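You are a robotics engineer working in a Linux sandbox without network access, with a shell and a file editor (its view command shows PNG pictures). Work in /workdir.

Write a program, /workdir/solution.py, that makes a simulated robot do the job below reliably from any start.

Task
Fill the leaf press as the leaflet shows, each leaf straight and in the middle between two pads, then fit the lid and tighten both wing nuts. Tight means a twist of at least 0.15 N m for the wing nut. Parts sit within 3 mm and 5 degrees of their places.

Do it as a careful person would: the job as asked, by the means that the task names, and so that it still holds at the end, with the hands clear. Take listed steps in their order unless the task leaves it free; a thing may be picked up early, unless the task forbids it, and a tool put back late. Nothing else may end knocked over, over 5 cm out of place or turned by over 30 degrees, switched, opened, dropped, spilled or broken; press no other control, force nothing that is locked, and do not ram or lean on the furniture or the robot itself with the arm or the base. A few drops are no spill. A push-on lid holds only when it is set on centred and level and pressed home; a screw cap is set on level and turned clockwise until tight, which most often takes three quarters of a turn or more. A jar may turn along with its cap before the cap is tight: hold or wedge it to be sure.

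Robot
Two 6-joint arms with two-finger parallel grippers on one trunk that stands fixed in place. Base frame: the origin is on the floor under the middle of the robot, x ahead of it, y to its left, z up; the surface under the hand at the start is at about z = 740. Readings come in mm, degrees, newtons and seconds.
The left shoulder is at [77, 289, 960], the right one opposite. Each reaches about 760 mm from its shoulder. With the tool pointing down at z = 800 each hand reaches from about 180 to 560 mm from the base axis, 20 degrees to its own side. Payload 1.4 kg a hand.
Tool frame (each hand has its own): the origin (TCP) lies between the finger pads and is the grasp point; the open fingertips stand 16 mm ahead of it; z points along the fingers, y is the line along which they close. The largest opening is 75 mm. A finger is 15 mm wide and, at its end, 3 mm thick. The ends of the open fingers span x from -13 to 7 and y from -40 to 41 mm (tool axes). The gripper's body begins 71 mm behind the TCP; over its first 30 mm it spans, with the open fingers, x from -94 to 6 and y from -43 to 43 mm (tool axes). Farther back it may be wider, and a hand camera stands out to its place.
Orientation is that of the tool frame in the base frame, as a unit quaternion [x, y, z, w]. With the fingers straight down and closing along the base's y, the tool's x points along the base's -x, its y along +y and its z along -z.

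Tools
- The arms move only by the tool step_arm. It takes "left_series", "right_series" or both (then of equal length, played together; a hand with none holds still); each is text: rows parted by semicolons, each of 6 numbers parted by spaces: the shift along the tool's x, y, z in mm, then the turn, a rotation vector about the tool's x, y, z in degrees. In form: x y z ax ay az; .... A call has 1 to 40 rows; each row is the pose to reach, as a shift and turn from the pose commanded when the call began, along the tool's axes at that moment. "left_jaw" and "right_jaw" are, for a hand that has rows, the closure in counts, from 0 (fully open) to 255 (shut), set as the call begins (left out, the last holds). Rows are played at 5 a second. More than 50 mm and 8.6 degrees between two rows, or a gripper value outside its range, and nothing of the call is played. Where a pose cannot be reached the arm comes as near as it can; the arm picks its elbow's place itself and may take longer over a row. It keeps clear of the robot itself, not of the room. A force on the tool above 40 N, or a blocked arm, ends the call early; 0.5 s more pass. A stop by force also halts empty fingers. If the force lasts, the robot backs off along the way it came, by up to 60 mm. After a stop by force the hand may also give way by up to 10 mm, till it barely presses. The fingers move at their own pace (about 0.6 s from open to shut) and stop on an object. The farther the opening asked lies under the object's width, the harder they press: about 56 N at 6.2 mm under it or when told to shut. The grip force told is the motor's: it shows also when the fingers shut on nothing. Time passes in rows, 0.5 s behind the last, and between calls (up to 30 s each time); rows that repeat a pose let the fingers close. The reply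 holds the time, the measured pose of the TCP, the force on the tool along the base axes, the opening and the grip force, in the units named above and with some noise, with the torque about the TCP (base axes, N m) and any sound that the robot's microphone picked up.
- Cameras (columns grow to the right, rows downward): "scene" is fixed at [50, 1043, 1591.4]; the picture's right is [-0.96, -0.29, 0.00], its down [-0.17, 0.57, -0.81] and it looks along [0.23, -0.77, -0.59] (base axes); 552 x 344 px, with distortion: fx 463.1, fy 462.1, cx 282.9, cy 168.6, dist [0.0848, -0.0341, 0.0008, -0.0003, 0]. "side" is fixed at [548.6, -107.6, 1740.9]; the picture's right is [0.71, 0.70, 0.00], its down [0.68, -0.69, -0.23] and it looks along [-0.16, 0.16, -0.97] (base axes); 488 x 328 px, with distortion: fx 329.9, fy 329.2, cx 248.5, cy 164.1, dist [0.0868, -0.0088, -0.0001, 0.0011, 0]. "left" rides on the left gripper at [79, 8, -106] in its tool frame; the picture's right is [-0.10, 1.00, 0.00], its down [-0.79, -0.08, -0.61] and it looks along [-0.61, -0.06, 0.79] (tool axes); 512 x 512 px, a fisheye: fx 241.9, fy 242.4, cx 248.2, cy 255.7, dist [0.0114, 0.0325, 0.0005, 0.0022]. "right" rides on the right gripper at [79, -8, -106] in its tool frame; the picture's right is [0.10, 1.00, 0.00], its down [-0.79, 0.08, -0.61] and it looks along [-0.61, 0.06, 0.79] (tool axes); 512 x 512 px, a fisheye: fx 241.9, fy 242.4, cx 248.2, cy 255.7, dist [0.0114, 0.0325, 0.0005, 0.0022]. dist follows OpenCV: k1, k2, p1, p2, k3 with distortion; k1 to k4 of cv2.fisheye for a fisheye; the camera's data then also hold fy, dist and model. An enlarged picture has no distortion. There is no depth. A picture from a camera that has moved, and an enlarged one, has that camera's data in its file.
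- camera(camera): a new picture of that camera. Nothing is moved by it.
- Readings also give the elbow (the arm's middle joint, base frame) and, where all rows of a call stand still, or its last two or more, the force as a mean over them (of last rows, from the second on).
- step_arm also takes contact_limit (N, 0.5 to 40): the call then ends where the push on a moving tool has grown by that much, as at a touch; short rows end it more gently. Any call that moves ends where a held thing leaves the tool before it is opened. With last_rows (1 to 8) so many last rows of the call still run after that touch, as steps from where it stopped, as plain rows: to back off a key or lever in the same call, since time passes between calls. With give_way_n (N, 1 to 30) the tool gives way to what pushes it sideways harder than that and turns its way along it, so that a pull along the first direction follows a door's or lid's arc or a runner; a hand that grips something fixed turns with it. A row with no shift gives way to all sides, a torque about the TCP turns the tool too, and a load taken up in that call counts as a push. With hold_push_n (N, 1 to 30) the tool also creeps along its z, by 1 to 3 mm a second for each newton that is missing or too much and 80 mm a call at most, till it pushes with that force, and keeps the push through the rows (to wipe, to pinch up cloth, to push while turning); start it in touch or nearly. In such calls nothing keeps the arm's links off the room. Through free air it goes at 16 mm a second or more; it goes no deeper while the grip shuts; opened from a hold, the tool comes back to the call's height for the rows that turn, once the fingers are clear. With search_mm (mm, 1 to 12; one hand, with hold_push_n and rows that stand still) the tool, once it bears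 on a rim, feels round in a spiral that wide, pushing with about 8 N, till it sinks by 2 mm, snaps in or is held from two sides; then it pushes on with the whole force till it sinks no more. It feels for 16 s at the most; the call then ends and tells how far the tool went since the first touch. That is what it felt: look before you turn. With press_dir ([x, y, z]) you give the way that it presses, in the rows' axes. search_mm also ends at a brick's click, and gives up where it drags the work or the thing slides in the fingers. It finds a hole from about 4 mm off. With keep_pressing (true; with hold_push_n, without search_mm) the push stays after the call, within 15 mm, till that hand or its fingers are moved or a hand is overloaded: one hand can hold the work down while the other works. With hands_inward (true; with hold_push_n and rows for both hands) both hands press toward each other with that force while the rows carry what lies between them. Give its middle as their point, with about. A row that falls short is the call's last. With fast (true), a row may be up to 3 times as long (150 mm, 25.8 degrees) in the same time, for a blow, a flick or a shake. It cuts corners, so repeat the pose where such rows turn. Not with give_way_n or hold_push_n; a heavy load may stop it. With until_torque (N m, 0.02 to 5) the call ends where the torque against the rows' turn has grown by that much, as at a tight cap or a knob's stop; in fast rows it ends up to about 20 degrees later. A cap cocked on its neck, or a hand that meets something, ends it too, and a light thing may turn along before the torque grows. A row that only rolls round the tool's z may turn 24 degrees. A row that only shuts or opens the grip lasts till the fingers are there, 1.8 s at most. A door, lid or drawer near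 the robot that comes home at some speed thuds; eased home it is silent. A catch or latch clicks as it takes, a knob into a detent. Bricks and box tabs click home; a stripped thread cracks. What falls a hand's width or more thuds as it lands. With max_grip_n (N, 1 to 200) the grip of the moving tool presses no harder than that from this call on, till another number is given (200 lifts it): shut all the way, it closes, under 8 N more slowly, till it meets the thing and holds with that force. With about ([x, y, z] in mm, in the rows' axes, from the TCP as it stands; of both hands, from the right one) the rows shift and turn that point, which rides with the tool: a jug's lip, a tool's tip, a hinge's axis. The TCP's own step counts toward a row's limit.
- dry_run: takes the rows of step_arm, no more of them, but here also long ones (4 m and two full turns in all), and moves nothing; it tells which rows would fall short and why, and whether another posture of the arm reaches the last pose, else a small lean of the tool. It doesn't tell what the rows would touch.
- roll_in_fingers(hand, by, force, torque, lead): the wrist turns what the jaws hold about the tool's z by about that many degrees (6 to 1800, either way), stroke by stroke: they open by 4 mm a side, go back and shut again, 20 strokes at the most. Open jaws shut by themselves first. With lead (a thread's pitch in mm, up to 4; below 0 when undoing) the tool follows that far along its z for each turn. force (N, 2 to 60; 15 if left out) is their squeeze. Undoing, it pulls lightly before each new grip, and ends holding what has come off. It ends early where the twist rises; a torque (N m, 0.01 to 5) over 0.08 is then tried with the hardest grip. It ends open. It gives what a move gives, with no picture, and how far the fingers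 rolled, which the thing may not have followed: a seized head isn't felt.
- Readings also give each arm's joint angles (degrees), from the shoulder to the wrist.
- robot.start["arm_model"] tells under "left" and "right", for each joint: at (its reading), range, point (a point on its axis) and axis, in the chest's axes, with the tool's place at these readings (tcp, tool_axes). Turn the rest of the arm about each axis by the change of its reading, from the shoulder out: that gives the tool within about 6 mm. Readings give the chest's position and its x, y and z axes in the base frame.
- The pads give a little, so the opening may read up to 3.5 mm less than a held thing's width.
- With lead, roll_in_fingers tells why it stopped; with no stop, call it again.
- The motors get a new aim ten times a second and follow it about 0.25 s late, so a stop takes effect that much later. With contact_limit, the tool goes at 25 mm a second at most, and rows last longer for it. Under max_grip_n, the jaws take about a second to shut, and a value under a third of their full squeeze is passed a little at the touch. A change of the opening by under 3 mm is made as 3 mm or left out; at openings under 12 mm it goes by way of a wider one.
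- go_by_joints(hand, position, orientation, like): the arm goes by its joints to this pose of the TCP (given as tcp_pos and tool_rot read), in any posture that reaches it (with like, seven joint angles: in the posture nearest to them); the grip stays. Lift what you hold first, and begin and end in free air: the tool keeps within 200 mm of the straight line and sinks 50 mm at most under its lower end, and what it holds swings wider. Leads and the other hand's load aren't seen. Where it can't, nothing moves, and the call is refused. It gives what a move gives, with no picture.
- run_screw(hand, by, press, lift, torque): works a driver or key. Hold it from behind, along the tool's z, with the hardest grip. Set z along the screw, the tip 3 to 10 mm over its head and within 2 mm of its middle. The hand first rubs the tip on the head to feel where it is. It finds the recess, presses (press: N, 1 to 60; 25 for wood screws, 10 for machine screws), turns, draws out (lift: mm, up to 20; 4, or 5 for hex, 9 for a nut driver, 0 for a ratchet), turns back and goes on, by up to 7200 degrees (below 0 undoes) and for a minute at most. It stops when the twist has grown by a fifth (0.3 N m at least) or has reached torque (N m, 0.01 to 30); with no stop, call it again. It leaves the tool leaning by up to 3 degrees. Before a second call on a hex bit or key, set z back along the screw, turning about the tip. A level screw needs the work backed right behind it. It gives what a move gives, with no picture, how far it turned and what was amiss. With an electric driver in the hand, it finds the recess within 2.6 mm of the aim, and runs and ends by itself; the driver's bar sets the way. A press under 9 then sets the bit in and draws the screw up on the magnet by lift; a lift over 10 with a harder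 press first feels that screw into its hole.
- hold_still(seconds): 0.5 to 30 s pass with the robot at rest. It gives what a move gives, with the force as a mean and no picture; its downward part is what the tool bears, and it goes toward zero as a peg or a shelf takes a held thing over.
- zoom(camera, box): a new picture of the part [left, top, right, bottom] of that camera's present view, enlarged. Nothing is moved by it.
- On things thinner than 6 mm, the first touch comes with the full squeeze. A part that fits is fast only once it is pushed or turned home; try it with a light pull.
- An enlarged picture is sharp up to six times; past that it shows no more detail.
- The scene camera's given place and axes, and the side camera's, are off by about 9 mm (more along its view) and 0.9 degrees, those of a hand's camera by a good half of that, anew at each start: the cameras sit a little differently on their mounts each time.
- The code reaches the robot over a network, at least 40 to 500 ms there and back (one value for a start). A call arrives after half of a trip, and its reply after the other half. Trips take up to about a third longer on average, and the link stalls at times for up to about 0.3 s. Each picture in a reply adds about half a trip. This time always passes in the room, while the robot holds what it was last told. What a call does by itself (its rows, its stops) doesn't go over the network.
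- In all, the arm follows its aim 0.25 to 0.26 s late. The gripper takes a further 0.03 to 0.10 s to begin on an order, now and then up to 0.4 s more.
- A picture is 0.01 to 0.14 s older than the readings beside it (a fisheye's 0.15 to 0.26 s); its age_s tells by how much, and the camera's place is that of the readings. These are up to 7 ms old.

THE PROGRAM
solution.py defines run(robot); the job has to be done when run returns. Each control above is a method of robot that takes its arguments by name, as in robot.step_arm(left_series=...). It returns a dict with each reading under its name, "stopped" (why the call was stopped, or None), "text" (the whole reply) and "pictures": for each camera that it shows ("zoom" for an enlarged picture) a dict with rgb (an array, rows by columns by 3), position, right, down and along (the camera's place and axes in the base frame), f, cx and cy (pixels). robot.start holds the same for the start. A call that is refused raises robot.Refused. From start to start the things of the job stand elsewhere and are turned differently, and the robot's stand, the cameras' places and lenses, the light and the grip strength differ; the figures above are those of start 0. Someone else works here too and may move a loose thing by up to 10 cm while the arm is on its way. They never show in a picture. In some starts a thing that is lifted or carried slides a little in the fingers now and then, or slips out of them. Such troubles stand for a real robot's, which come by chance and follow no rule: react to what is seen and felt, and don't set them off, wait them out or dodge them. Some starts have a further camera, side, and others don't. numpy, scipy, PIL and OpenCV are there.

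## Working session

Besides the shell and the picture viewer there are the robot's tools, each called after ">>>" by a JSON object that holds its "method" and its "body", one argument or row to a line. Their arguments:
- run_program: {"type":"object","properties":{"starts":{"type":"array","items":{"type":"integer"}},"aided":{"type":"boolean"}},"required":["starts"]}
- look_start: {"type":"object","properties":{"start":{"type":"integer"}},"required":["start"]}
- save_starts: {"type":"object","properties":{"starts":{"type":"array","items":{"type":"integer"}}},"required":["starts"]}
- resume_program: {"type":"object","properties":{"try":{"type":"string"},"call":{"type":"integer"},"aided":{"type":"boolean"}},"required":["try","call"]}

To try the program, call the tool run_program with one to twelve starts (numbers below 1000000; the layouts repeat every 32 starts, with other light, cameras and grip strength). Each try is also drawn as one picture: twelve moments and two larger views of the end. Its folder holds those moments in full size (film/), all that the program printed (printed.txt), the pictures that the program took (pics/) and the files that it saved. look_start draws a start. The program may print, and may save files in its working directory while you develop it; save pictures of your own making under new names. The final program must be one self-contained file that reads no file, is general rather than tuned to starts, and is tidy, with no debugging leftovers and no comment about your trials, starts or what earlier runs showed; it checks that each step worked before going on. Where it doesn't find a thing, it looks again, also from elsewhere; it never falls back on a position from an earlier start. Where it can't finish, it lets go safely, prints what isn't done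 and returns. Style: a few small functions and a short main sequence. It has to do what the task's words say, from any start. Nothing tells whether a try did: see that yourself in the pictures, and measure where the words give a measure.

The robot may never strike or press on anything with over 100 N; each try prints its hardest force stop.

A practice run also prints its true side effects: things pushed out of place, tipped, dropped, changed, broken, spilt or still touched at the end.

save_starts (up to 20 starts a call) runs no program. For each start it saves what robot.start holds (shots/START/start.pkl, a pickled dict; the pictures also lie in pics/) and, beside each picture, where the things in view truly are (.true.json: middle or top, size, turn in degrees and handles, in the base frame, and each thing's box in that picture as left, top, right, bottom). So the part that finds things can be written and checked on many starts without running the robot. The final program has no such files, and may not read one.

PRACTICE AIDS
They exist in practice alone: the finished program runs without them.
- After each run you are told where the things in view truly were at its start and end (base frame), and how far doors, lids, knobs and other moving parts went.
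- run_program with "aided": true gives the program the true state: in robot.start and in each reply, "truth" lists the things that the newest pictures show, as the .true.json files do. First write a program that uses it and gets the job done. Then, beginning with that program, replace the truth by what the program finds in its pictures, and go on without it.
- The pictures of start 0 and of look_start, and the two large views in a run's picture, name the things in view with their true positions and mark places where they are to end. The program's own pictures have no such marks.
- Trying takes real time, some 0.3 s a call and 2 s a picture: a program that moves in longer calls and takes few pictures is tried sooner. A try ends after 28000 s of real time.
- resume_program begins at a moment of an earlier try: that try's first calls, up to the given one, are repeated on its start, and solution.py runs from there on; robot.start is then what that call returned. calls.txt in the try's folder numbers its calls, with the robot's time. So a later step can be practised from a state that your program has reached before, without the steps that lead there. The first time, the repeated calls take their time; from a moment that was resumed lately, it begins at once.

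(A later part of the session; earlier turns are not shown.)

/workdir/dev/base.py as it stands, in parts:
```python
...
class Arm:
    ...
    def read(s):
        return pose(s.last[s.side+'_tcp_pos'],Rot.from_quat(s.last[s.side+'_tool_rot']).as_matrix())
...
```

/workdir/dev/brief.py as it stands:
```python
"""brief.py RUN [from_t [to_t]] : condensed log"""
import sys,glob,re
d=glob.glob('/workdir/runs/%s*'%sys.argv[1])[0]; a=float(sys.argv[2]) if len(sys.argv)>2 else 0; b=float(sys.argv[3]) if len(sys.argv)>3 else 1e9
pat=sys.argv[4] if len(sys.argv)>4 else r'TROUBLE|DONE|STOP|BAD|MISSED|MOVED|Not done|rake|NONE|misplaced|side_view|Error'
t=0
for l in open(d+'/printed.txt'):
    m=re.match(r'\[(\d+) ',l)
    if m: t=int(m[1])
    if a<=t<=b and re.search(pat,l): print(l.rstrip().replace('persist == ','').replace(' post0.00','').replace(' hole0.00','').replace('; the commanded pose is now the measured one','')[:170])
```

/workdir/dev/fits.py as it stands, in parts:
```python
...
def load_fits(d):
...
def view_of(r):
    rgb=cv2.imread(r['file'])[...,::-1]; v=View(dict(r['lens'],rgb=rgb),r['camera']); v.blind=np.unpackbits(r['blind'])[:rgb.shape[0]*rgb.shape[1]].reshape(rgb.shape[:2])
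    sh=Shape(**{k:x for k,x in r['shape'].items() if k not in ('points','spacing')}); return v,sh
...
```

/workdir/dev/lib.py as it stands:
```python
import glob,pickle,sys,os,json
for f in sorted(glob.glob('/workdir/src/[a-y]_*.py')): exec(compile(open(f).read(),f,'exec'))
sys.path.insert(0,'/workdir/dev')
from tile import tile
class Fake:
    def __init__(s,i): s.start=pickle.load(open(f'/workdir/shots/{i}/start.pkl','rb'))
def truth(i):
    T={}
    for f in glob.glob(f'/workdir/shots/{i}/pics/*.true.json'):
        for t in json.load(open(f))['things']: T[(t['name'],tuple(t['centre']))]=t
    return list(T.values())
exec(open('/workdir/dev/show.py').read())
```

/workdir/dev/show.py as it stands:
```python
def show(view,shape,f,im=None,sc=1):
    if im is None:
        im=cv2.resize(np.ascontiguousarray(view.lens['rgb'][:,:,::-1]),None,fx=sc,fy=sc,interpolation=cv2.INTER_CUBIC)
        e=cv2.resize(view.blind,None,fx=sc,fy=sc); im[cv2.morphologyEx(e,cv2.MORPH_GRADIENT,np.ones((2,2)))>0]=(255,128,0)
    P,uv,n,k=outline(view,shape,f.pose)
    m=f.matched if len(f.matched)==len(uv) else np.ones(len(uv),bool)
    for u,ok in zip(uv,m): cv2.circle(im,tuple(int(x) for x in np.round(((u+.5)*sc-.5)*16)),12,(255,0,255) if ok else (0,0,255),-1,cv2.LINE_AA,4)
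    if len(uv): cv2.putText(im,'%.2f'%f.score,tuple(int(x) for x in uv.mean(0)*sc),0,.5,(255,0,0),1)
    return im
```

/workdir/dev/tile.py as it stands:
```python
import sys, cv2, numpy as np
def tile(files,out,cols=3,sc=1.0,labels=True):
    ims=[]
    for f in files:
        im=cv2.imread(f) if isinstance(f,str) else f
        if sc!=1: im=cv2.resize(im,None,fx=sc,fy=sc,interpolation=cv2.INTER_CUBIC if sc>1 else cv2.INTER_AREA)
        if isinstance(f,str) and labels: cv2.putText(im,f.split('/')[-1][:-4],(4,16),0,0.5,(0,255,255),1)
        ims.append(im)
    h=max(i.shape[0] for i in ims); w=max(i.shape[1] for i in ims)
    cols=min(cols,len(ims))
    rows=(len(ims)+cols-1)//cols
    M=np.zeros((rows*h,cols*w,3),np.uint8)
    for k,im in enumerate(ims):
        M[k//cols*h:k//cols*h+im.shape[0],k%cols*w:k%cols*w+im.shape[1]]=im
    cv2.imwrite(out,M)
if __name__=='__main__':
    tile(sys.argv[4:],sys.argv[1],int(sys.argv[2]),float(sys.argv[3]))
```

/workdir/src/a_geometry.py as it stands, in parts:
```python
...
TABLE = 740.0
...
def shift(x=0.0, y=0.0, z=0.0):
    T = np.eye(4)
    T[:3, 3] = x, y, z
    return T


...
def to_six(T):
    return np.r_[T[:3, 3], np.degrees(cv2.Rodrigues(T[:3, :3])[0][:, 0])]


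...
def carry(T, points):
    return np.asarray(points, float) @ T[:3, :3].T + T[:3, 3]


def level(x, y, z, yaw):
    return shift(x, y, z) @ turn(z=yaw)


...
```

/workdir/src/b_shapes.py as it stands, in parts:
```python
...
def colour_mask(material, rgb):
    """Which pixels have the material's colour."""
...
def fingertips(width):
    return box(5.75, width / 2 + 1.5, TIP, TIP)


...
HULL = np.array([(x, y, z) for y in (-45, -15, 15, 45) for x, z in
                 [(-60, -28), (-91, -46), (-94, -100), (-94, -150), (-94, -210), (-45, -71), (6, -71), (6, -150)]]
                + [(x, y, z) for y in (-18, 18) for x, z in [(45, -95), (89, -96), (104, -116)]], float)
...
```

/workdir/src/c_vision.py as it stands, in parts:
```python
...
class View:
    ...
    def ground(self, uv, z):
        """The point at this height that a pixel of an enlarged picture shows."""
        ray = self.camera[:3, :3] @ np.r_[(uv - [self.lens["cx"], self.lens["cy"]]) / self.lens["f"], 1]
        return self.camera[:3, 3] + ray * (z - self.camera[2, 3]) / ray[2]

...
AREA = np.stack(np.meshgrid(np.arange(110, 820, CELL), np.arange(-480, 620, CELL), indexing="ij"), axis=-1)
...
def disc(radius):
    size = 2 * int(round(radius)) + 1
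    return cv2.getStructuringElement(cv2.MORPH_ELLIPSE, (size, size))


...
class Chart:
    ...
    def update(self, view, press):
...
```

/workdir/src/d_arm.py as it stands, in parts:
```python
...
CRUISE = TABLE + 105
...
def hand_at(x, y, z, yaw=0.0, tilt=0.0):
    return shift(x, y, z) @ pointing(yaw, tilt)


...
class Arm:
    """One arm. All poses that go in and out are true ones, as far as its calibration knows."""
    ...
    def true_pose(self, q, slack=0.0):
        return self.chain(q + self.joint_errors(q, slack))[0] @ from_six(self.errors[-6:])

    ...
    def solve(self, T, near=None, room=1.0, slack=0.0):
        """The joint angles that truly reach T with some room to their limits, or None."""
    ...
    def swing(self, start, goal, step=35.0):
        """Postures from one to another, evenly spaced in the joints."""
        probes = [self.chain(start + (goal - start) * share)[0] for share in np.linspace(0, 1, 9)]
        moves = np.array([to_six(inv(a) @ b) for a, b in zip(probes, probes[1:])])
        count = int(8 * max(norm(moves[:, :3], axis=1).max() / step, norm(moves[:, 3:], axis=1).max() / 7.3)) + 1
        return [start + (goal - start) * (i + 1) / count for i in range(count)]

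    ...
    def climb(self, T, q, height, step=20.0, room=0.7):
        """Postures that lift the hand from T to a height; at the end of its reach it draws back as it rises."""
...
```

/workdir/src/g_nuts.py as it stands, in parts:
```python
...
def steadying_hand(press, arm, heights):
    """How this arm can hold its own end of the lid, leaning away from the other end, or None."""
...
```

View /workdir/view/t.png

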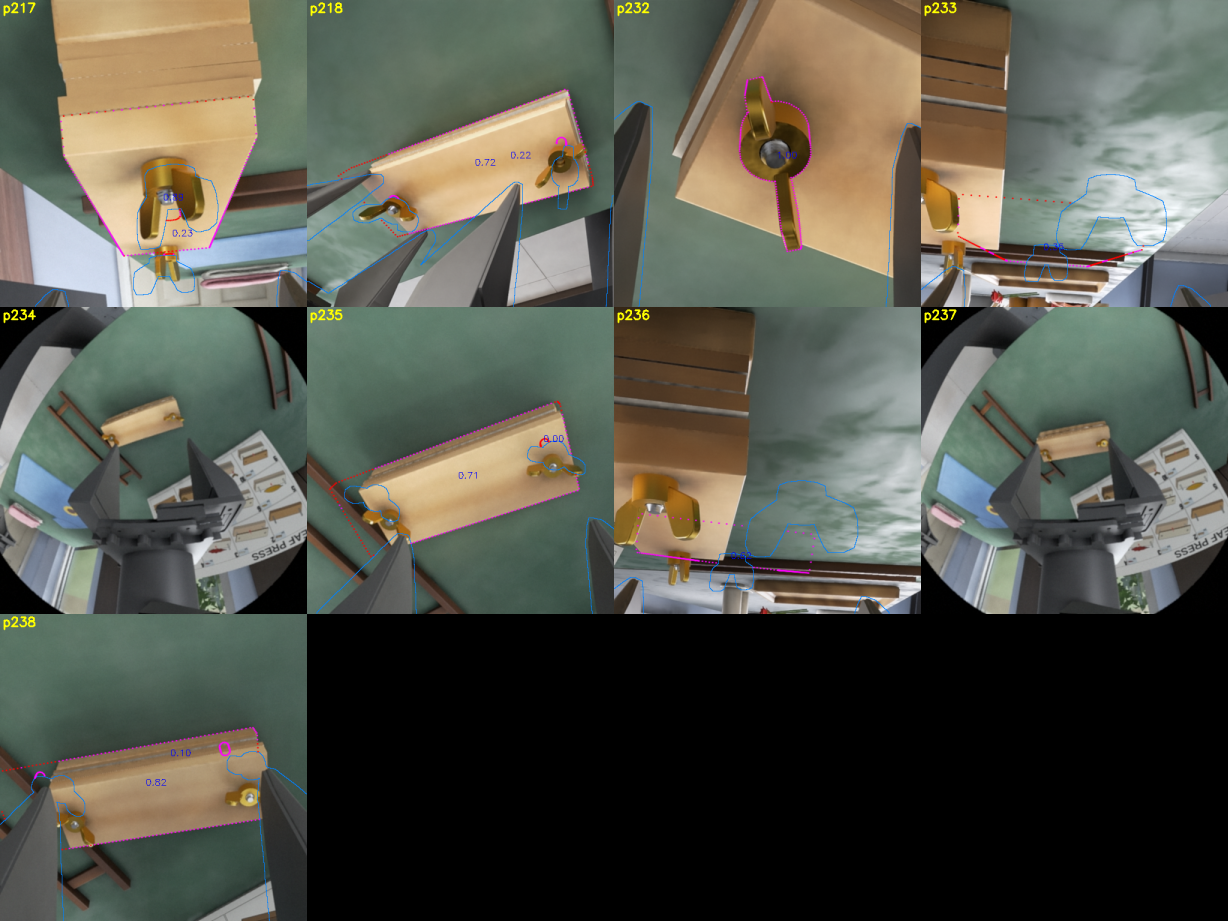

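```bash
cd /workdir && cat > dev/t_path.py <<'E'
exec(open('/workdir/dev/lib.py').read())
np.set_printoptions(suppress=True,linewidth=190,precision=1)
st=pickle.load(open('runs/022_start1/state_930.pkl','rb'))
arms=[]
for d in st['arms']:
    a=Arm.__new__(Arm); vars(a).update(d); arms.append(a)
L,R=arms
press=st['rest']['press']; print(to_six(press))
def path(arm,q0,T,height):
    goal=arm.solve(T); rise=arm.climb(arm.true_pose(q0),q0,height); drop=arm.climb(T,goal,height)
    return rise+arm.swing((rise or [q0])[-1],(drop or [goal])[-1])+drop[-2::-1]+[goal]
def show(arm,ps):
    for q in ps:
        T=arm.true_pose(q); pts=np.r_[HULL,fingertips(75)]; w=carry(T,pts); i=w[:,2].argmin()
        print(q,T[:3,3],'low',w[i],pts[i])
H=np.full(AREA.shape[:2],TABLE)
show(R,path(R,R.q,shift(z=40)@steadying_hand(press,R,H),CRUISE+20))
print()
q=R.solve(hand_at(290,-400,930,-15))
show(R,path(R,q,shift(z=40)@steadying_hand(level(395,82,742,76),R,H),CRUISE+20))
E
python3 dev/t_path.py; sed -n 1,5p runs/022_start1/calls.txt; grep -n "arm_model" -r dev/*.py | head -3; python3 - <<'E'
import pickle
s=pickle.load(open('/workdir/shots/1/start.pkl','rb'))
import pprint; pprint.pprint(s['arm_model']['right'],width=200)
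E
```

```text
[311.7  88.  742.    0.    0.   86.2]
[49.6 41.8 82.9 56.3 92.7 36.3] [292.4  20.7 823.4] low [287.6  59.7 807.3] [-5.8 39.  16. ]
[49.6 40.2 80.9 60.  92.7 36.3] [292.4  20.7 843.4] low [287.6  59.7 827.3] [-5.8 39.  16. ]
[49.6 39.  78.4 63.8 92.7 36.3] [292.4  20.7 863.4] low [287.6  59.7 847.3] [-5.8 39.  16. ]
[49.6 38.9 78.2 64.1 92.7 36.3] [292.4  20.7 865. ] low [287.6  59.7 848.9] [-5.8 39.  16. ]
[48.8 37.  82.2 58.9 90.1 31.6] [294.5  22.  861.3] low [302.  -15.5 842.6] [  5.8 -39.   16. ]
[48.1 35.  86.1 53.7 87.6 26.8] [296.6  23.1 857.9] low [306.9 -12.4 836.8] [  5.8 -39.   16. ]
[47.4 33.1 90.1 48.5 85.  22.1] [298.7  23.8 855.1] low [312.   -9.2 831.8] [  5.8 -39.   16. ]
[46.7 31.2 94.  43.3 82.4 17.4] [300.7  24.2 852.7] low [317.   -6.  827.6] [  5.8 -39.   16. ]
[45.9 29.2 98.  38.1 79.9 12.7] [302.7  24.3 850.9] low [322.   -2.7 824.3] [  5.8 -39.   16. ]
[ 45.2  27.3 101.9  32.9  77.3   8. ] [304.5  24.1 849.7] low [326.8   0.5 822.1] [  5.8 -39.   16. ]
[ 44.5  25.4 105.9  27.7  74.7   3.2] [306.1  23.6 849.1] low [331.3   3.7 821.1] [  5.8 -39.   16. ]
[ 43.7  23.5 109.8  22.5  72.2  -1.5] [307.5  22.9 849.1] low [335.6   6.9 821.3] [  5.8 -39.   16. ]
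[ 43.   21.5 113.8  17.3  69.6  -6.2] [308.6  21.8 849.8] low [339.3   9.8 822.9] [  5.8 -39.   16. ]
[ 42.3  19.6 117.7  12.1  67.  -10.9] [309.3  20.5 851.3] low [342.4  12.5 825.8] [  5.8 -39.   16. ]
[ 41.6  17.7 121.7   6.9  64.5 -15.6] [309.6  18.9 853.5] low [344.8  14.9 830. ] [  5.8 -39.   16. ]
[ 40.8  15.7 125.6   1.7  61.9 -20.4] [309.3  17.  856.5] low [346.4  16.9 835.7] [  5.8 -39.   16. ]
[ 40.1  13.8 129.6  -3.5  59.3 -25.1] [308.3  14.7 860.3] low [346.9  18.4 842.7] [  5.8 -39.   16. ]
[ 39.4  11.9 133.6  -8.7  56.8 -29.8] [306.7  12.1 865. ] low [ 314.5 -143.4  846.3] [ 104.  -18. -116.]
[ 39.4  13.7 134.4 -11.5  56.8 -29.8] [306.7  12.1 854.4] low [ 314.5 -143.4  835.7] [ 104.  -18. -116.]
[ 39.4  17.4 135.8 -16.6  56.8 -29.8] [306.7  12.1 834.3] low [ 314.5 -143.4  815.7] [ 104.  -18. -116.]

[-19.2   7.3 110.2  60.5  90.6  -7.3] [ 312.4 -384.5  919.3] low [ 301.1 -421.6  901.8] [  5.8 -39.   16. ]
[-15.4   8.1 111.3  55.5  88.5  -8.6] [ 333.5 -366.4  909.5] low [ 326.8 -404.1  890.8] [  5.8 -39.   16. ]
[-11.6   8.9 112.3  50.5  86.3 -10. ] [ 353.  -345.9  900.7] low [ 351.  -383.5  880.9] [  5.8 -39.   16. ]
[ -7.8   9.8 113.3  45.6  84.1 -11.3] [ 370.7 -323.   892.8] low [ 373.5 -360.1  872.1] [  5.8 -39.   16. ]
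[ -4.   10.6 114.3  40.6  81.9 -12.6] [ 386.2 -298.   885.8] low [ 393.9 -334.1  864.6] [  5.8 -39.   16. ]
[ -0.2  11.4 115.4  35.6  79.8 -13.9] [ 399.3 -271.1  879.8] low [ 411.7 -305.5  858.1] [  5.8 -39.   16. ]
[  3.6  12.2 116.4  30.7  77.6 -15.2] [ 409.7 -242.4  874.7] low [ 426.7 -274.7  852.9] [  5.8 -39.   16. ]
[  7.4  13.1 117.4  25.7  75.4 -16.5] [ 417.1 -212.4  870.6] low [ 438.6 -242.   848.9] [  5.8 -39.   16. ]
[ 11.2  13.9 118.4  20.7  73.3 -17.8] [ 421.5 -181.2  867.3] low [ 447.1 -207.7  846. ] [  5.8 -39.   16. ]
[ 15.   14.7 119.4  15.7  71.1 -19.1] [ 422.6 -149.3  864.9] low [ 451.9 -172.2  844.2] [  5.8 -39.   16. ]
[ 18.8  15.5 120.5  10.8  68.9 -20.4] [ 420.3 -117.1  863.4] low [ 452.9 -135.9  843.6] [  5.8 -39.   16. ]
[ 22.6  16.4 121.5   5.8  66.7 -21.8] [414.5 -84.8 862.7] low [449.9 -99.2 844. ] [  5.8 -39.   16. ]
[ 26.4  17.2 122.5   0.8  64.6 -23.1] [405.3 -52.9 862.7] low [442.9 -62.6 845.4] [  5.8 -39.   16. ]
[ 30.2  18.  123.5  -4.1  62.4 -24.4] [392.7 -21.8 863.5] low [431.9 -26.7 847.8] [  5.8 -39.   16. ]
[ 34.   18.8 124.6  -9.1  60.2 -25.7] [376.6   8.2 865. ] low [ 356.6 -146.3  846.3] [ 104.  -18. -116.]
[ 34.   20.4 125.3 -11.5  60.2 -25.7] [376.6   8.1 854.4] low [ 356.6 -146.3  835.7] [ 104.  -18. -116.]
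[ 34.   23.7 126.5 -16.   60.2 -25.7] [376.6   8.2 834.3] low [ 356.6 -146.3  815.7] [ 104.  -18. -116.]
1 3.0 s step_arm
2 7.0 s step_arm
3 7.4 s zoom
4 9.4 s step_arm
5 9.8 s zoom
dev/kin.py:11:        m=start['arm_model'][side]
{'at': [29.17, 12.67, 0.0, 95.32, 71.93, 89.78, 29.15],
 'axis': [[0.0, 0.0, 1.0], [-0.4874, 0.8732, 0.0], [0.0, 0.0, 0.0], [-0.4874, 0.8732, 0.0], [-0.4874, 0.8732, 0.0], [-0.8732, -0.4874, -0.0014], [-0.0006, 0.0041, -1.0]],
 'point': [[60.0, -300.0, -40.9], [77.5, -290.2, 0.0], [77.5, -290.2, 0.0], [128.0, -262.0, 257.6], [347.7, -139.4, 239.0], [382.3, -120.1, 165.0], [347.7, -139.2, 129.7]],
 'range': [[-148.0, 173.0], [-88.0, 118.0], [0.0, 0.0], [2.0, 175.0], [-88.0, 88.0], [2.0, 178.0], [-118.0, 118.0]],
 'slides': [False, False, False, False, False, False, False],
 'tcp': [303.7, -138.7, -1.3],
 'tool_axes': [[-1.0, -0.0004, 0.0006], [-0.0004, 1.0, 0.0041], [-0.0006, 0.0041, -1.0]]}
```

View /workdir/runs/022_start1/film/10_2379s.png

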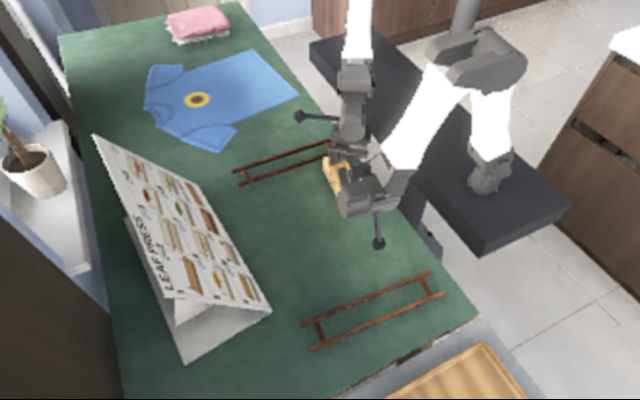

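```bash
cd /workdir && python3 dev/brief.py 022_start1 1990 2480 'turn_about' | cut -c1-150; grep -rhoi "sound[^.]*\.\|thud[^.]*\.\|click[^.]*\.\|crack[^.]*\." runs/*/printed.txt | sort | uniq -c | head; python3 dev/fits.py 022_start1 240 243 245 247 252 254 256 259
```

```text
[2012 p212] turn_about left -181 F[ 0.8 -0.9  1.5] M[0.1  0.17 0.02] w13.9
[2034 p213] turn_about left -181 F[ 0.8 -1.2  0.3] M[0.02 0.1  0.09] w13.9
[2057 p214] turn_about left -181 F[1.6 0.3 0.2] M[-0.01  0.12  0.02] w13.9
[2078 p215] turn_about left -181 F[-0.4  2.3  0.7] M[-0.21 -0.09  0.02] w13.2
[2092 p216] turn_about left -173 F[-0.6  1.5 -0.2] M[-0.22 -0.05  0.01] w13.2
[2142 p219] turn_about right -144 F[0.5 0.3 0.9] M[ 0.08 -0.05  0.02] w13.9
[2168 p220] turn_about right -180 F[ 1.5  0.6 -0.2] M[-0.06 -0.03  0.05] w13.9
[2193 p221] turn_about right -180 F[1.8 1.5 1.5] M[-0.16  0.07  0.  ] w13.9
[2218 p222] turn_about right -181 F[-0.3  0.6 -0.4] M[ 0.06 -0.08  0.03] w13.9
[2244 p223] turn_about right -181 F[ 2.4  2.7 -0.5] M[-0.12  0.19  0.07] w13.2
[2269 p224] turn_about right -164 F[ 0.5  0.9 -0.4] M[-0.04 -0.04  0.07] w13.9
[2294 p225] turn_about right -181 F[ 1.  -0.5  0. ] M[ 0.06 -0.03  0.02] w13.9
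[2320 p226] turn_about right -180 F[0.5 1.9 0. ] M[-0.19  0.04  0.  ] w13.9
[2345 p227] turn_about right -181 F[ 3.1  2.6 -0.5] M[-0.2   0.13  0.08] w13.9
[2371 p228] turn_about right -181 F[ 1.1  0.9 -0.3] M[-0.05 -0.05  0.01] w13.9
[2396 p229] turn_about right -181 F[ 0.7  1.5 -0.3] M[-0.12  0.07  0.06] w13.9
[2419 p230] turn_about right -181 F[ 1.6  0.  -0.1] M[ 0.02 -0.07  0.  ] w13.9
[2441 p231] turn_about right -182 F[0.8 0.7 0. ] M[-0.27  0.11  0.04] w13.2
[2455 p232] turn_about right -70 F[-0.5  0.  -0.4] M[-0.23  0.02  0.  ] w13.2
```

View /workdir/view/t.png

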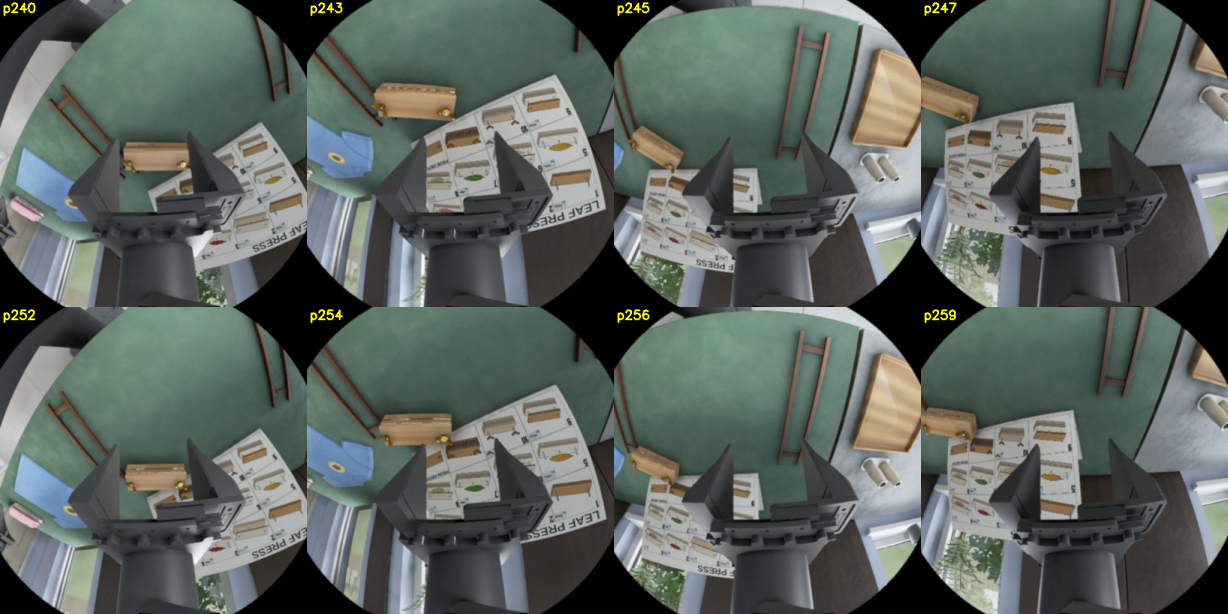

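```bash
cd /workdir && cat > dev/t_walk.py <<'E'
exec(open('/workdir/dev/fits.py').read().split("if __name__")[0])
d='runs/022_start1'; F,pics=load_fits(d)
for n in (235,238,241,244,246,248,250,253,255,257,260,262,264):
    r=max((r for r in F if r['n']==n),key=lambda r:r['score']); v,sh=view_of(r)
    m=colour_mask('brass',v.rgb)&~colour_mask('wood',v.rgb)
    m=cv2.morphologyEx(m.astype(np.uint8),cv2.MORPH_OPEN,disc(2)); m=cv2.morphologyEx(m,cv2.MORPH_CLOSE,disc(8))
    c,l,s,cen=cv2.connectedComponentsWithStats(m)
    o=np.argsort(-s[1:,4])[:2]+1
    print(n,[ (v.ground(cen[i],797)[:2].round(0),s[i,4]) for i in o])
E
python3 dev/t_walk.py; grep -n "" runs/022_start1/calls.txt | sed -n '985,1005p'; ls runs; grep -o '"text".\{0,600\}' -r runs/022_start1/pics/*.json | head -1
```

```text
235 [(array([394.,  12.]), np.int32(2111)), (array([428., 143.]), np.int32(1609))]
238 [(array([449.,   4.]), np.int32(1674)), (array([495., 123.]), np.int32(1482))]
241 [(array([496., -12.]), np.int32(1391)), (array([558.,  92.]), np.int32(794))]
244 [(array([501., -19.]), np.int32(2404)), (array([577.,  92.]), np.int32(1654))]
246 [(array([487.,  -9.]), np.int32(3243)), (array([560.,  96.]), np.int32(1927))]
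248 [(array([571.,  92.]), np.int32(3939))]
250 [(array([470., -50.]), np.int32(8649)), (array([500., -28.]), np.int32(2910))]
253 [(array([608.,  72.]), np.int32(2413)), (array([539., -43.]), np.int32(2303))]
255 [(array([551., -54.]), np.int32(2037)), (array([613.,  66.]), np.int32(1772))]
257 [(array([543., -43.]), np.int32(2368)), (array([592.,  70.]), np.int32(2120))]
260 [(array([565., -52.]), np.int32(3072)), (array([604.,  65.]), np.int32(2796))]
262 [(array([606.,  48.]), np.int32(1282)), (array([588., -80.]), np.int32(1078))]
264 [(array([609., -86.]), np.int32(1224)), (array([609.,  41.]), np.int32(664))]
985:985 2572.4 s step_arm
986:986 2572.8 s camera
987:987 2574.0 s zoom
988:988 2575.0 s zoom
989:989 2577.8 s step_arm
990:990 2578.1 s camera
991:991 2579.3 s zoom
992:992 2582.6 s step_arm
993:993 2586.1 s step_arm
994:994 2586.4 s camera
995:995 2587.6 s zoom
996:996 2590.2 s step_arm
997:997 2590.6 s camera
998:998 2591.8 s zoom
999:999 2594.1 s step_arm
1000:1000 2596.4 s step_arm
1001:1001 2597.9 s step_arm
1002:1002 2599.9 s step_arm
1003:1003 2601.5 s step_arm
1004:1004 2603.1 s step_arm
1005:1005 2606.6 s step_arm
003_start0
004_start0
005_start0
006_start0
007_start0
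008_start0
008_start1
008_start23
009_start0
010_start0
011_start0
011_start10
011_start23
011_start5
012_start10
012_start5
013_start22
014_start22
015_start13
015_start18
015_start8
016_start13
016_start18
016_start8
017_start0
017_start10
018_start0
018_start10
019_start1
019_start10
020_start10
021_start10
022_start1
022_start11
```

```bash
cd /workdir
python3 dev/brief.py 022_start11 0 2000 'TROUBLE|DONE|STOP|BAD|MISSED|MOVED|Not done|rake|NONE|misplaced|side_view|plan_move' | cut -c1-170; python3 dev/brief.py 022_start1 780 1403 'TROUBLE|DONE|STOP|MISSED|sight_press|nut|restag' | cut -c1-150
```

```text
[94 p22] plan_move press base (370.5 177.2 742.1 y173.7 t0.0) left at0 tilt0 -> (310.0 60.0 742.0 y100.0 t0.0)
[118 p24] DONE place_press  call 63 cpu 6
[176 p39] DONE free_the_leaves  call 95 cpu 7
[182 p41] plan_move pad (278.9 364.0 753.3 y84.6 t0.0) left at0 tilt0 -> (306.8 67.2 754.2 y100.7 t0.0)
[210 p45] side_view_error [0.9 0.2 1.  0.1]
[226 p48] misplaced pad OK [ 0.41 -0.69  1.95  0.48 -0.    0.04] s0.98 r0.07
[226 p48] DONE add_layer pad call 122 cpu 10
[235 p50] plan_move red leaf (352.5 -111.2 750.6 y-84.5 t0.0) right at6 tilt0 -> (308.0 66.1 760.2 y100.5 t0.0)
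[272 p54] side_view_error [-1.1  1.1 -0.2  0. ]
[288 p57] misplaced red leaf OK [-0.12 -0.05 -0.73  0.94 -0.07 -0.44] s0.97 r0.15
[288 p57] DONE add_layer red leaf call 151 cpu 12
[297 p59] plan_move pad (364.3 357.2 752.8 y84.6 t0.0) left at0 tilt0 -> (307.8 66.6 760.9 y101.1 t0.0)
[326 p63] side_view_error [1.7 1.2 1.  0.1]
[339 p66] misplaced pad OK [-0.57  0.01  2.7   0.52 -0.67 -0.2 ] s0.94 r0.12
[339 p66] DONE add_layer pad call 179 cpu 14
[410 p80] TROUBLE in fetch : no loose yellow leaf is to be seen
[434 p85] plan_move yellow leaf (444.0 -101.2 752.9 y-84.9 t0.0) right at2 tilt0 -> (308.1 66.0 766.1 y100.4 t0.0)
[476 p89] side_view_error [-1.1  2.2 -0.2  0.1]
[488 p92] misplaced yellow leaf BAD [ 3.27  1.12 -2.46  0.15 -1.09  0.37] s0.99 r0.12
[498 p93] plan_move yellow leaf (309.4 63.4 764.1 y100.0 t0.0) left at2 tilt0 -> (308.1 61.7 765.6 y100.6 t0.0)
[523 p95] note left STOP stopped in row 3 (left hand): the held thing left the tool
[523 p95] TROUBLE in fetch : the left arm was stopped as it rose: stopped in row 3 (left hand): the held thing left the tool
[573 p104] plan_move yellow leaf (306.5 62.8 759.9 y97.5 t0.0) left at2 tilt0 -> (308.0 66.0 765.1 y100.5 t0.0)
[606 p108] side_view_error [ 0.1 -2.6  0.4 -0.7]
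[622 p111] misplaced yellow leaf BAD [-0.6  -5.94 -1.74  0.36  1.7  -0.01] s1.00 r0.10
[626 p112] plan_move yellow leaf (310.7 66.9 763.9 y99.7 t0.0) left at2 tilt0 -> (301.9 65.9 765.6 y100.0 t0.0)
[654 p116] side_view_error [1.7 3.3 0.4 0.1]
[665 p119] misplaced yellow leaf OK [-0.05  1.29 -1.26  0.03  1.81 -0.74] s1.00 r0.10
[665 p119] DONE add_layer yellow leaf call 346 cpu 38
[670 p121] plan_move pad (450.6 348.6 752.0 y84.7 t0.0) left at0 tilt0 -> (304.5 65.8 767.7 y100.4 t0.0)
[697 p125] side_view_error [ 1.2  0.9  1.8 -1. ]
[720 p128] misplaced pad OK [0.92 0.84 2.77 0.16 0.93 0.49] s0.93 r0.13
[720 p128] DONE add_layer pad call 376 cpu 40
[729 p130] plan_move green leaf (269.4 -119.7 752.3 y-84.7 t0.0) right at-3 tilt-10 -> (305.0 65.9 772.9 y99.5 t0.0)
[729 p130] TROUBLE in fetch : the right hand cannot reach its aim
[735 p132] plan_move green leaf (269.1 -119.7 752.5 y-84.8 t0.0) right at-3 tilt-10 -> (305.0 65.9 772.9 y99.5 t0.0)
[735 p132] TROUBLE in fetch : the right hand cannot reach its aim
[742 p134] plan_move green leaf (268.7 -119.5 752.1 y-84.8 t0.0) right at-3 tilt-10 -> (305.0 65.9 772.9 y99.5 t0.0)
[742 p134] TROUBLE in fetch : the right hand cannot reach its aim
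[748 p136] plan_move green leaf (269.6 -119.3 755.0 y-84.6 t0.0) right at-3 tilt-10 -> (305.0 65.9 772.9 y99.5 t0.0)
[748 p136] TROUBLE in fetch : the right hand cannot reach its aim
[755 p138] plan_move green leaf (269.0 -119.4 752.5 y-84.6 t0.0) right at-3 tilt-10 -> (305.0 65.9 772.9 y99.5 t0.0)
[755 p138] TROUBLE in fetch : the right hand cannot reach its aim
Not done, because the right hand cannot reach its aim.
[781 p123] sight_press right (299.6 89.9 741.8 y81.1 t0.0) top(299.5 88.6 742.4 y81.3 t0.8) s0.98 bolts 0.97 n120 off[-1.3 -0.1  0.8  0.2]
[807 p126] sight_press right (298.3 93.3 742.3 y81.2 t0.0) top(299.0 91.6 742.8 y81.4 t0.2) s0.97 bolts 0.78 n126 off[-1.4 -1.   0.2  0.2]
[827 p129] sight_press right (299.8 90.4 742.0 y81.2 t0.0) top(298.4 90.2 743.0 y81.3 t0.5) s0.99 bolts 0.96 n25 off[-0.4  1.2  0.9  0.2]
[827 p129] DONE add_layer lid call 389 cpu 28
[864 p137] sight_press left (300.9 90.2 741.7 y80.8 t0.0) top(299.4 90.2 742.5 y80.7 t1.2) s0.99 bolts 0.95 n20 off[-0.3  1.6  1.3 -0.1]
[864 p137] DONE place_press  call 408 cpu 29
[867 p139] sight_nut left [433.5 448.5] -> None
[867 p140] sight_nut left [443.   244.35] -> (441.5 237.2 749.6 y164.0 t115.1)
[867 p140] plan_restaging left (np.float64(73.94740126355292), -30) put (420.0 -170.0 760.3 y167.4 t127.0)
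[875 p141] sight_nut left [444.03 245.86] -> (433.2 235.2 747.3 y163.1 t115.4)
[890 p141] grip_nut left rel-90 tilt-30 w37.6
[917 p142] sight_nut right [ 431.88 -173.61] -> (432.0 -181.1 750.0 y75.4 t113.4)
[917 p142] plan_restaging right (np.float64(75.38364399202649), 0) put (420.0 -170.0 757.4 y124.8 t180.0)
[922 p143] sight_nut right [ 440.91 -183.42] -> (432.5 -180.9 747.9 y75.7 t115.8)
[940 p143] grip_nut right rel0 tilt0 w13.7
[962 p144] sight_nut right [ 421.83 -168.24] -> (423.6 -170.1 746.8 y-60.1 t115.1)
[962 p144] plan_restaging right (np.float64(29.884106224754703), 47) put (420.0 -170.0 764.7 y99.8 t143.0)
[966 p145] sight_nut right [ 415.74 -174.64] -> (425.8 -167.1 746.1 y-60.4 t116.0)
[981 p145] grip_nut right rel90 tilt47 w37.0
[1003 p146] sight_nut right [ 418.67 -161.82] -> (425.5 -171.3 734.7 y9.9 t2.8)
[1007 p147] sight_nut right [ 425.92 -171.05] -> (423.5 -170.4 736.4 y10.6 t2.1)
[1019 p147] grip_nut right rel0 tilt0 w13.9
[1029 p149] sight_press left (292.0 89.5 742.0 y80.6 t0.0) top(291.7 90.5 736.3 y80.6 t1.3) s0.85 bolts 0.33 n112 off[ 1.   1.4 -5.3  0.1]
[1051 p150] sight_press right MISSED top(305.8 68.1 759.4 y81.2 t2.2) s0.66
[1051 p150] TROUBLE in start_nut : the press cannot be measured
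[1084 p152] sight_nut left [315.1  -84.34] -> None
[1084 p153] sight_nut left [ 427.88 -169.87] -> (431.3 -173.3 735.1 y9.7 t0.3)
[1093 p154] sight_nut right [ 431.3  -173.37] -> (425.2 -172.8 734.9 y9.7 t2.4)
[1103 p154] grip_nut right rel0 tilt0 w13.9
[1114 p156] sight_press left (292.0 88.3 742.0 y79.9 t0.0) top(291.8 89.3 736.1 y79.9 t1.2) s0.84 bolts 0.43 n112 off[ 0.2  1.5 -5.5 -0.9]
[1136 p157] sight_press right MISSED top(307.8 64.6 760.0 y81.2 t2.3) s0.67
[1136 p157] TROUBLE in start_nut : the press cannot be measured
[1168 p159] sight_nut left [363.5  397.12] -> None
[1168 p160] sight_nut left [ 426.73 -169.4 ] -> (429.4 -173.4 734.2 y-170.2 t0.5)
[1179 p161] sight_nut right [ 429.38 -173.51] -> (422.4 -171.5 735.3 y10.0 t2.3)
[1191 p161] grip_nut right rel-180 tilt0 w13.9
[1202 p163] sight_press left (292.2 87.8 742.0 y79.6 t0.0) top(291.8 88.9 736.1 y79.6 t1.3) s0.84 bolts 0.30 n112 off[ 0.6  1.  -5.4 -0.7]
[1224 p164] sight_press right (299.8 88.1 742.6 y81.2 t0.0) top(299.9 85.1 745.2 y80.5 t2.6) s0.84 bolts 0.77 n57 off[-3.1 -0.5  1.5 -0.8]
[1246 p166] sight_nut_on_bolt right [ 0.  -0.2  0.4 -1.   1.5  0.7] in press [-68.4   1.3  50.9] s0.97
[1246 p166] DONE start_nut  call 555 cpu 45
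[1253 p167] sight_nut_on_bolt right [-1.8  0.9  0.4 -0.1 -0.7  0.2] in press [-66.8   2.5  51.3] s0.97
[1276 p168] sight_nut_on_bolt right [ 1.1 -1.7  0.6  0.1  1.   0.2] in press [-67.2   4.1  50.8] s0.97
[1299 p169] sight_nut_on_bolt right [-1.2  0.9  0.7 -0.1 -0.9  0.5] in press [-67.6   5.3  50.5] s0.98
[1321 p170] sight_nut_on_bolt right [-0.1 -1.3  0.8  0.2  1.   0. ] in press [-67.4   5.8  49.9] s0.97
[1338 p170] DONE screw_down  call 579 cpu 46
[1352 p172] sight_nut left [423.91 448.91] -> None
[1352 p173] sight_nut left [559.41 275.48] -> (562.6 276.7 735.6 y95.1 t0.3)
[1360 p174] sight_nut left [562.6  276.72] -> None
[1360 p174] grip_nut left rel0 tilt0 MOVED
[1367 p175] sight_nut left [562.6  276.72] -> None
[1370 p177] sight_nut left [417.61 449.26] -> None
[1370 p178] sight_nut left [499.68 224.82] -> (502.7 225.7 734.8 y98.8 t0.2)
[1378 p179] sight_nut left [502.67 225.73] -> (495.1 225.1 739.2 y99.0 t1.1)
[1393 p179] grip_nut left rel0 tilt0 w14.1
[1403 p181] sight_press right (306.4 93.5 742.2 y85.2 t0.0) top(299.3 91.6 744.4 y79.8 t2.6) s0.75 bolts 0.97 n35 off[1.9 0.7 1.3 0.4]
```

```bash
cd /workdir && python3 dev/brief.py 022_start11 434 670 '.' | cut -c1-175; python3 dev/fits.py 022_start11 86 88 90 91 92 105 109 110 111
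```

```text
[434 p85] sight left yellow leaf (444.0 -110.0 748.0 y96.0 t0.0) -> (444.0 -101.2 752.9 y-84.9 t0.0) s0.98 r0.14
[434 p85] plan_move yellow leaf (444.0 -101.2 752.9 y-84.9 t0.0) right at2 tilt0 -> (308.1 66.0 766.1 y100.4 t0.0)
[447 p86] sight_press right (306.8 65.8 742.2 y100.8 t0.0) top(306.7 65.0 743.7 y100.7 t0.5) s0.95 bolts 0.93 n183 off[-0.7  0.1  1.4 -0.1]
[455 p87] sight right yellow leaf (444.0 -101.2 752.9 y-84.9 t0.0) -> (436.6 -103.0 748.1 y-85.1 t0.0) s0.98 r0.13
[466 p87] pick yellow leaf w38.8
[468 p88] measure_load [-0.35  0.94 -0.17  0.29 -1.8   0.14] w38.8 s0.98 r0.11
[476 p89] sight_press right (308.8 67.2 742.5 y100.7 t0.0) top(308.8 66.3 744.1 y100.9 t0.8) s0.95 bolts 0.78 n205 off[-0.9  0.   1.3  0.2]
[476 p89] side_view_error [-1.1  2.2 -0.2  0.1]
[479 p90] measure_load [ 0.57 -0.08 -1.02  0.33 -0.43 -0.03] w38.8 s0.98 r0.12
[481 p91] measure_load [-0.21 -0.    0.46  0.14  0.54  0.  ] w38.8 s0.99 r0.12
[488 p92] sight_press right (308.1 61.7 742.6 y100.6 t0.0) top(307.9 59.8 749.6 y100.8 t0.6) s0.81 bolts 0.79 n120 off[-1.7  0.6  6.6  0.1]
[488 p92] misplaced yellow leaf BAD [ 3.27  1.12 -2.46  0.15 -1.09  0.37] s0.99 r0.12
[498 p93] sight left yellow leaf (306.4 64.7 763.1 y101.0 t1.1) -> (309.4 63.4 764.1 y100.0 t0.0) s0.97 r0.14
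[498 p93] plan_move yellow leaf (309.4 63.4 764.1 y100.0 t0.0) left at2 tilt0 -> (308.1 61.7 765.6 y100.6 t0.0)
[503 p94] sight_press left (308.0 66.0 742.1 y100.5 t0.0) top(306.7 68.0 748.1 y100.1 t1.7) s0.85 bolts 0.82 n167 off[ 2.   0.8  5.7 -0.4]
[507 p95] sight left yellow leaf (309.4 63.4 764.1 y100.0 t0.0) -> (307.8 64.0 764.3 y100.7 t0.0) s0.97 r0.14
[521 p95] pick yellow leaf w38.8
[523 p95] note left STOP stopped in row 3 (left hand): the held thing left the tool
[523 p95] TROUBLE in fetch : the left arm was stopped as it rose: stopped in row 3 (left hand): the held thing left the tool
Trying again, because the left arm was stopped as it rose: stopped in row 3 (left hand): the held thing left the tool.
[573 p104] sight right yellow leaf (306.0 42.0 775.0 y126.0 t0.0) -> (306.5 62.8 759.9 y97.5 t0.0) s0.94 r0.17
[573 p104] plan_move yellow leaf (306.5 62.8 759.9 y97.5 t0.0) left at2 tilt0 -> (308.0 66.0 765.1 y100.5 t0.0)
[584 p105] sight_press left (304.6 64.7 742.7 y100.1 t0.0) top(303.7 67.3 748.4 y99.8 t1.8) s0.91 bolts 0.96 n180 off[ 2.2  0.5  5.  -0.3]
[587 p106] sight left yellow leaf (306.5 62.8 759.9 y97.5 t0.0) -> (308.1 62.0 764.2 y96.6 t0.0) s0.98 r0.14
[601 p106] pick yellow leaf w38.8
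[603 p107] measure_load [-0.34 -2.32  1.75 -6.29  1.52 -1.83] w38.5 s0.98 r0.12
[606 p108] sight_press left (302.1 64.1 742.3 y100.8 t0.0) top(301.9 65.3 743.5 y100.0 t0.5) s0.99 bolts 0.86 n216 off[ 1.1  0.   0.8 -0.7]
[606 p108] side_view_error [ 0.1 -2.6  0.4 -0.7]
[609 p109] measure_load [ 0.09 -0.03  0.22  0.15 -0.04 -0.04] w38.5 s0.96 r0.15
[611 p110] measure_load [ 0.22 -0.05  0.37 -0.44 -0.28 -0.08] w38.5 s1.00 r0.11
[622 p111] sight_press left (301.9 65.9 742.6 y100.0 t0.0) top(302.2 67.9 745.7 y100.0 t1.3) s0.95 bolts 0.93 n175 off[ 1.8 -0.8  2.6  0.1]
[622 p111] misplaced yellow leaf BAD [-0.6  -5.94 -1.74  0.36  1.7  -0.01] s1.00 r0.10
[626 p112] sight left yellow leaf (307.8 66.3 763.9 y100.0 t1.7) -> (310.7 66.9 763.9 y99.7 t0.0) s0.99 r0.12
[626 p112] plan_move yellow leaf (310.7 66.9 763.9 y99.7 t0.0) left at2 tilt0 -> (301.9 65.9 765.6 y100.0 t0.0)
[631 p113] sight_press left (302.3 66.0 742.3 y100.3 t0.0) top(302.6 67.7 744.2 y100.5 t0.5) s0.97 bolts 0.96 n190 off[ 1.2 -0.6  1.4  0.2]
[635 p114] sight left yellow leaf (310.7 66.9 763.9 y99.7 t0.0) -> (309.1 65.9 764.3 y100.2 t0.0) s0.97 r0.14
[648 p114] pick yellow leaf w38.8
[650 p115] measure_load [ 1.38 -3.64 -0.02 -0.57  1.43  3.02] w38.8 s0.99 r0.12
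[654 p116] sight_press left (305.9 64.9 742.0 y100.2 t0.0) top(306.6 66.6 743.1 y100.4 t0.8) s0.97 bolts 0.81 n218 off[ 1.5 -1.1  1.2  0.2]
[654 p116] side_view_error [1.7 3.3 0.4 0.1]
[656 p117] measure_load [-0.02 -0.01  0.04  0.82  0.03  0.06] w38.8 s0.96 r0.15
[658 p118] measure_load [ 0.11 -0.01  0.17 -0.57 -0.21 -0.03] w38.8 s1.00 r0.12
[665 p119] sight_press left (304.5 65.8 742.7 y100.4 t0.0) top(305.4 67.7 745.2 y100.3 t0.3) s0.95 bolts 0.98 n161 off[ 1.5 -1.3  2.1 -0.1]
[665 p119] misplaced yellow leaf OK [-0.05  1.29 -1.26  0.03  1.81 -0.74] s1.00 r0.10
[665 p119] DONE add_layer yellow leaf call 346 cpu 38
[670 p121] sight left pad (452.0 348.0 748.0 y84.0 t0.0) -> (450.6 348.6 752.0 y84.7 t0.0) s0.98 r0.05 hole1.00
[670 p121] plan_move pad (450.6 348.6 752.0 y84.7 t0.0) left at0 tilt0 -> (304.5 65.8 767.7 y100.4 t0.0)
```

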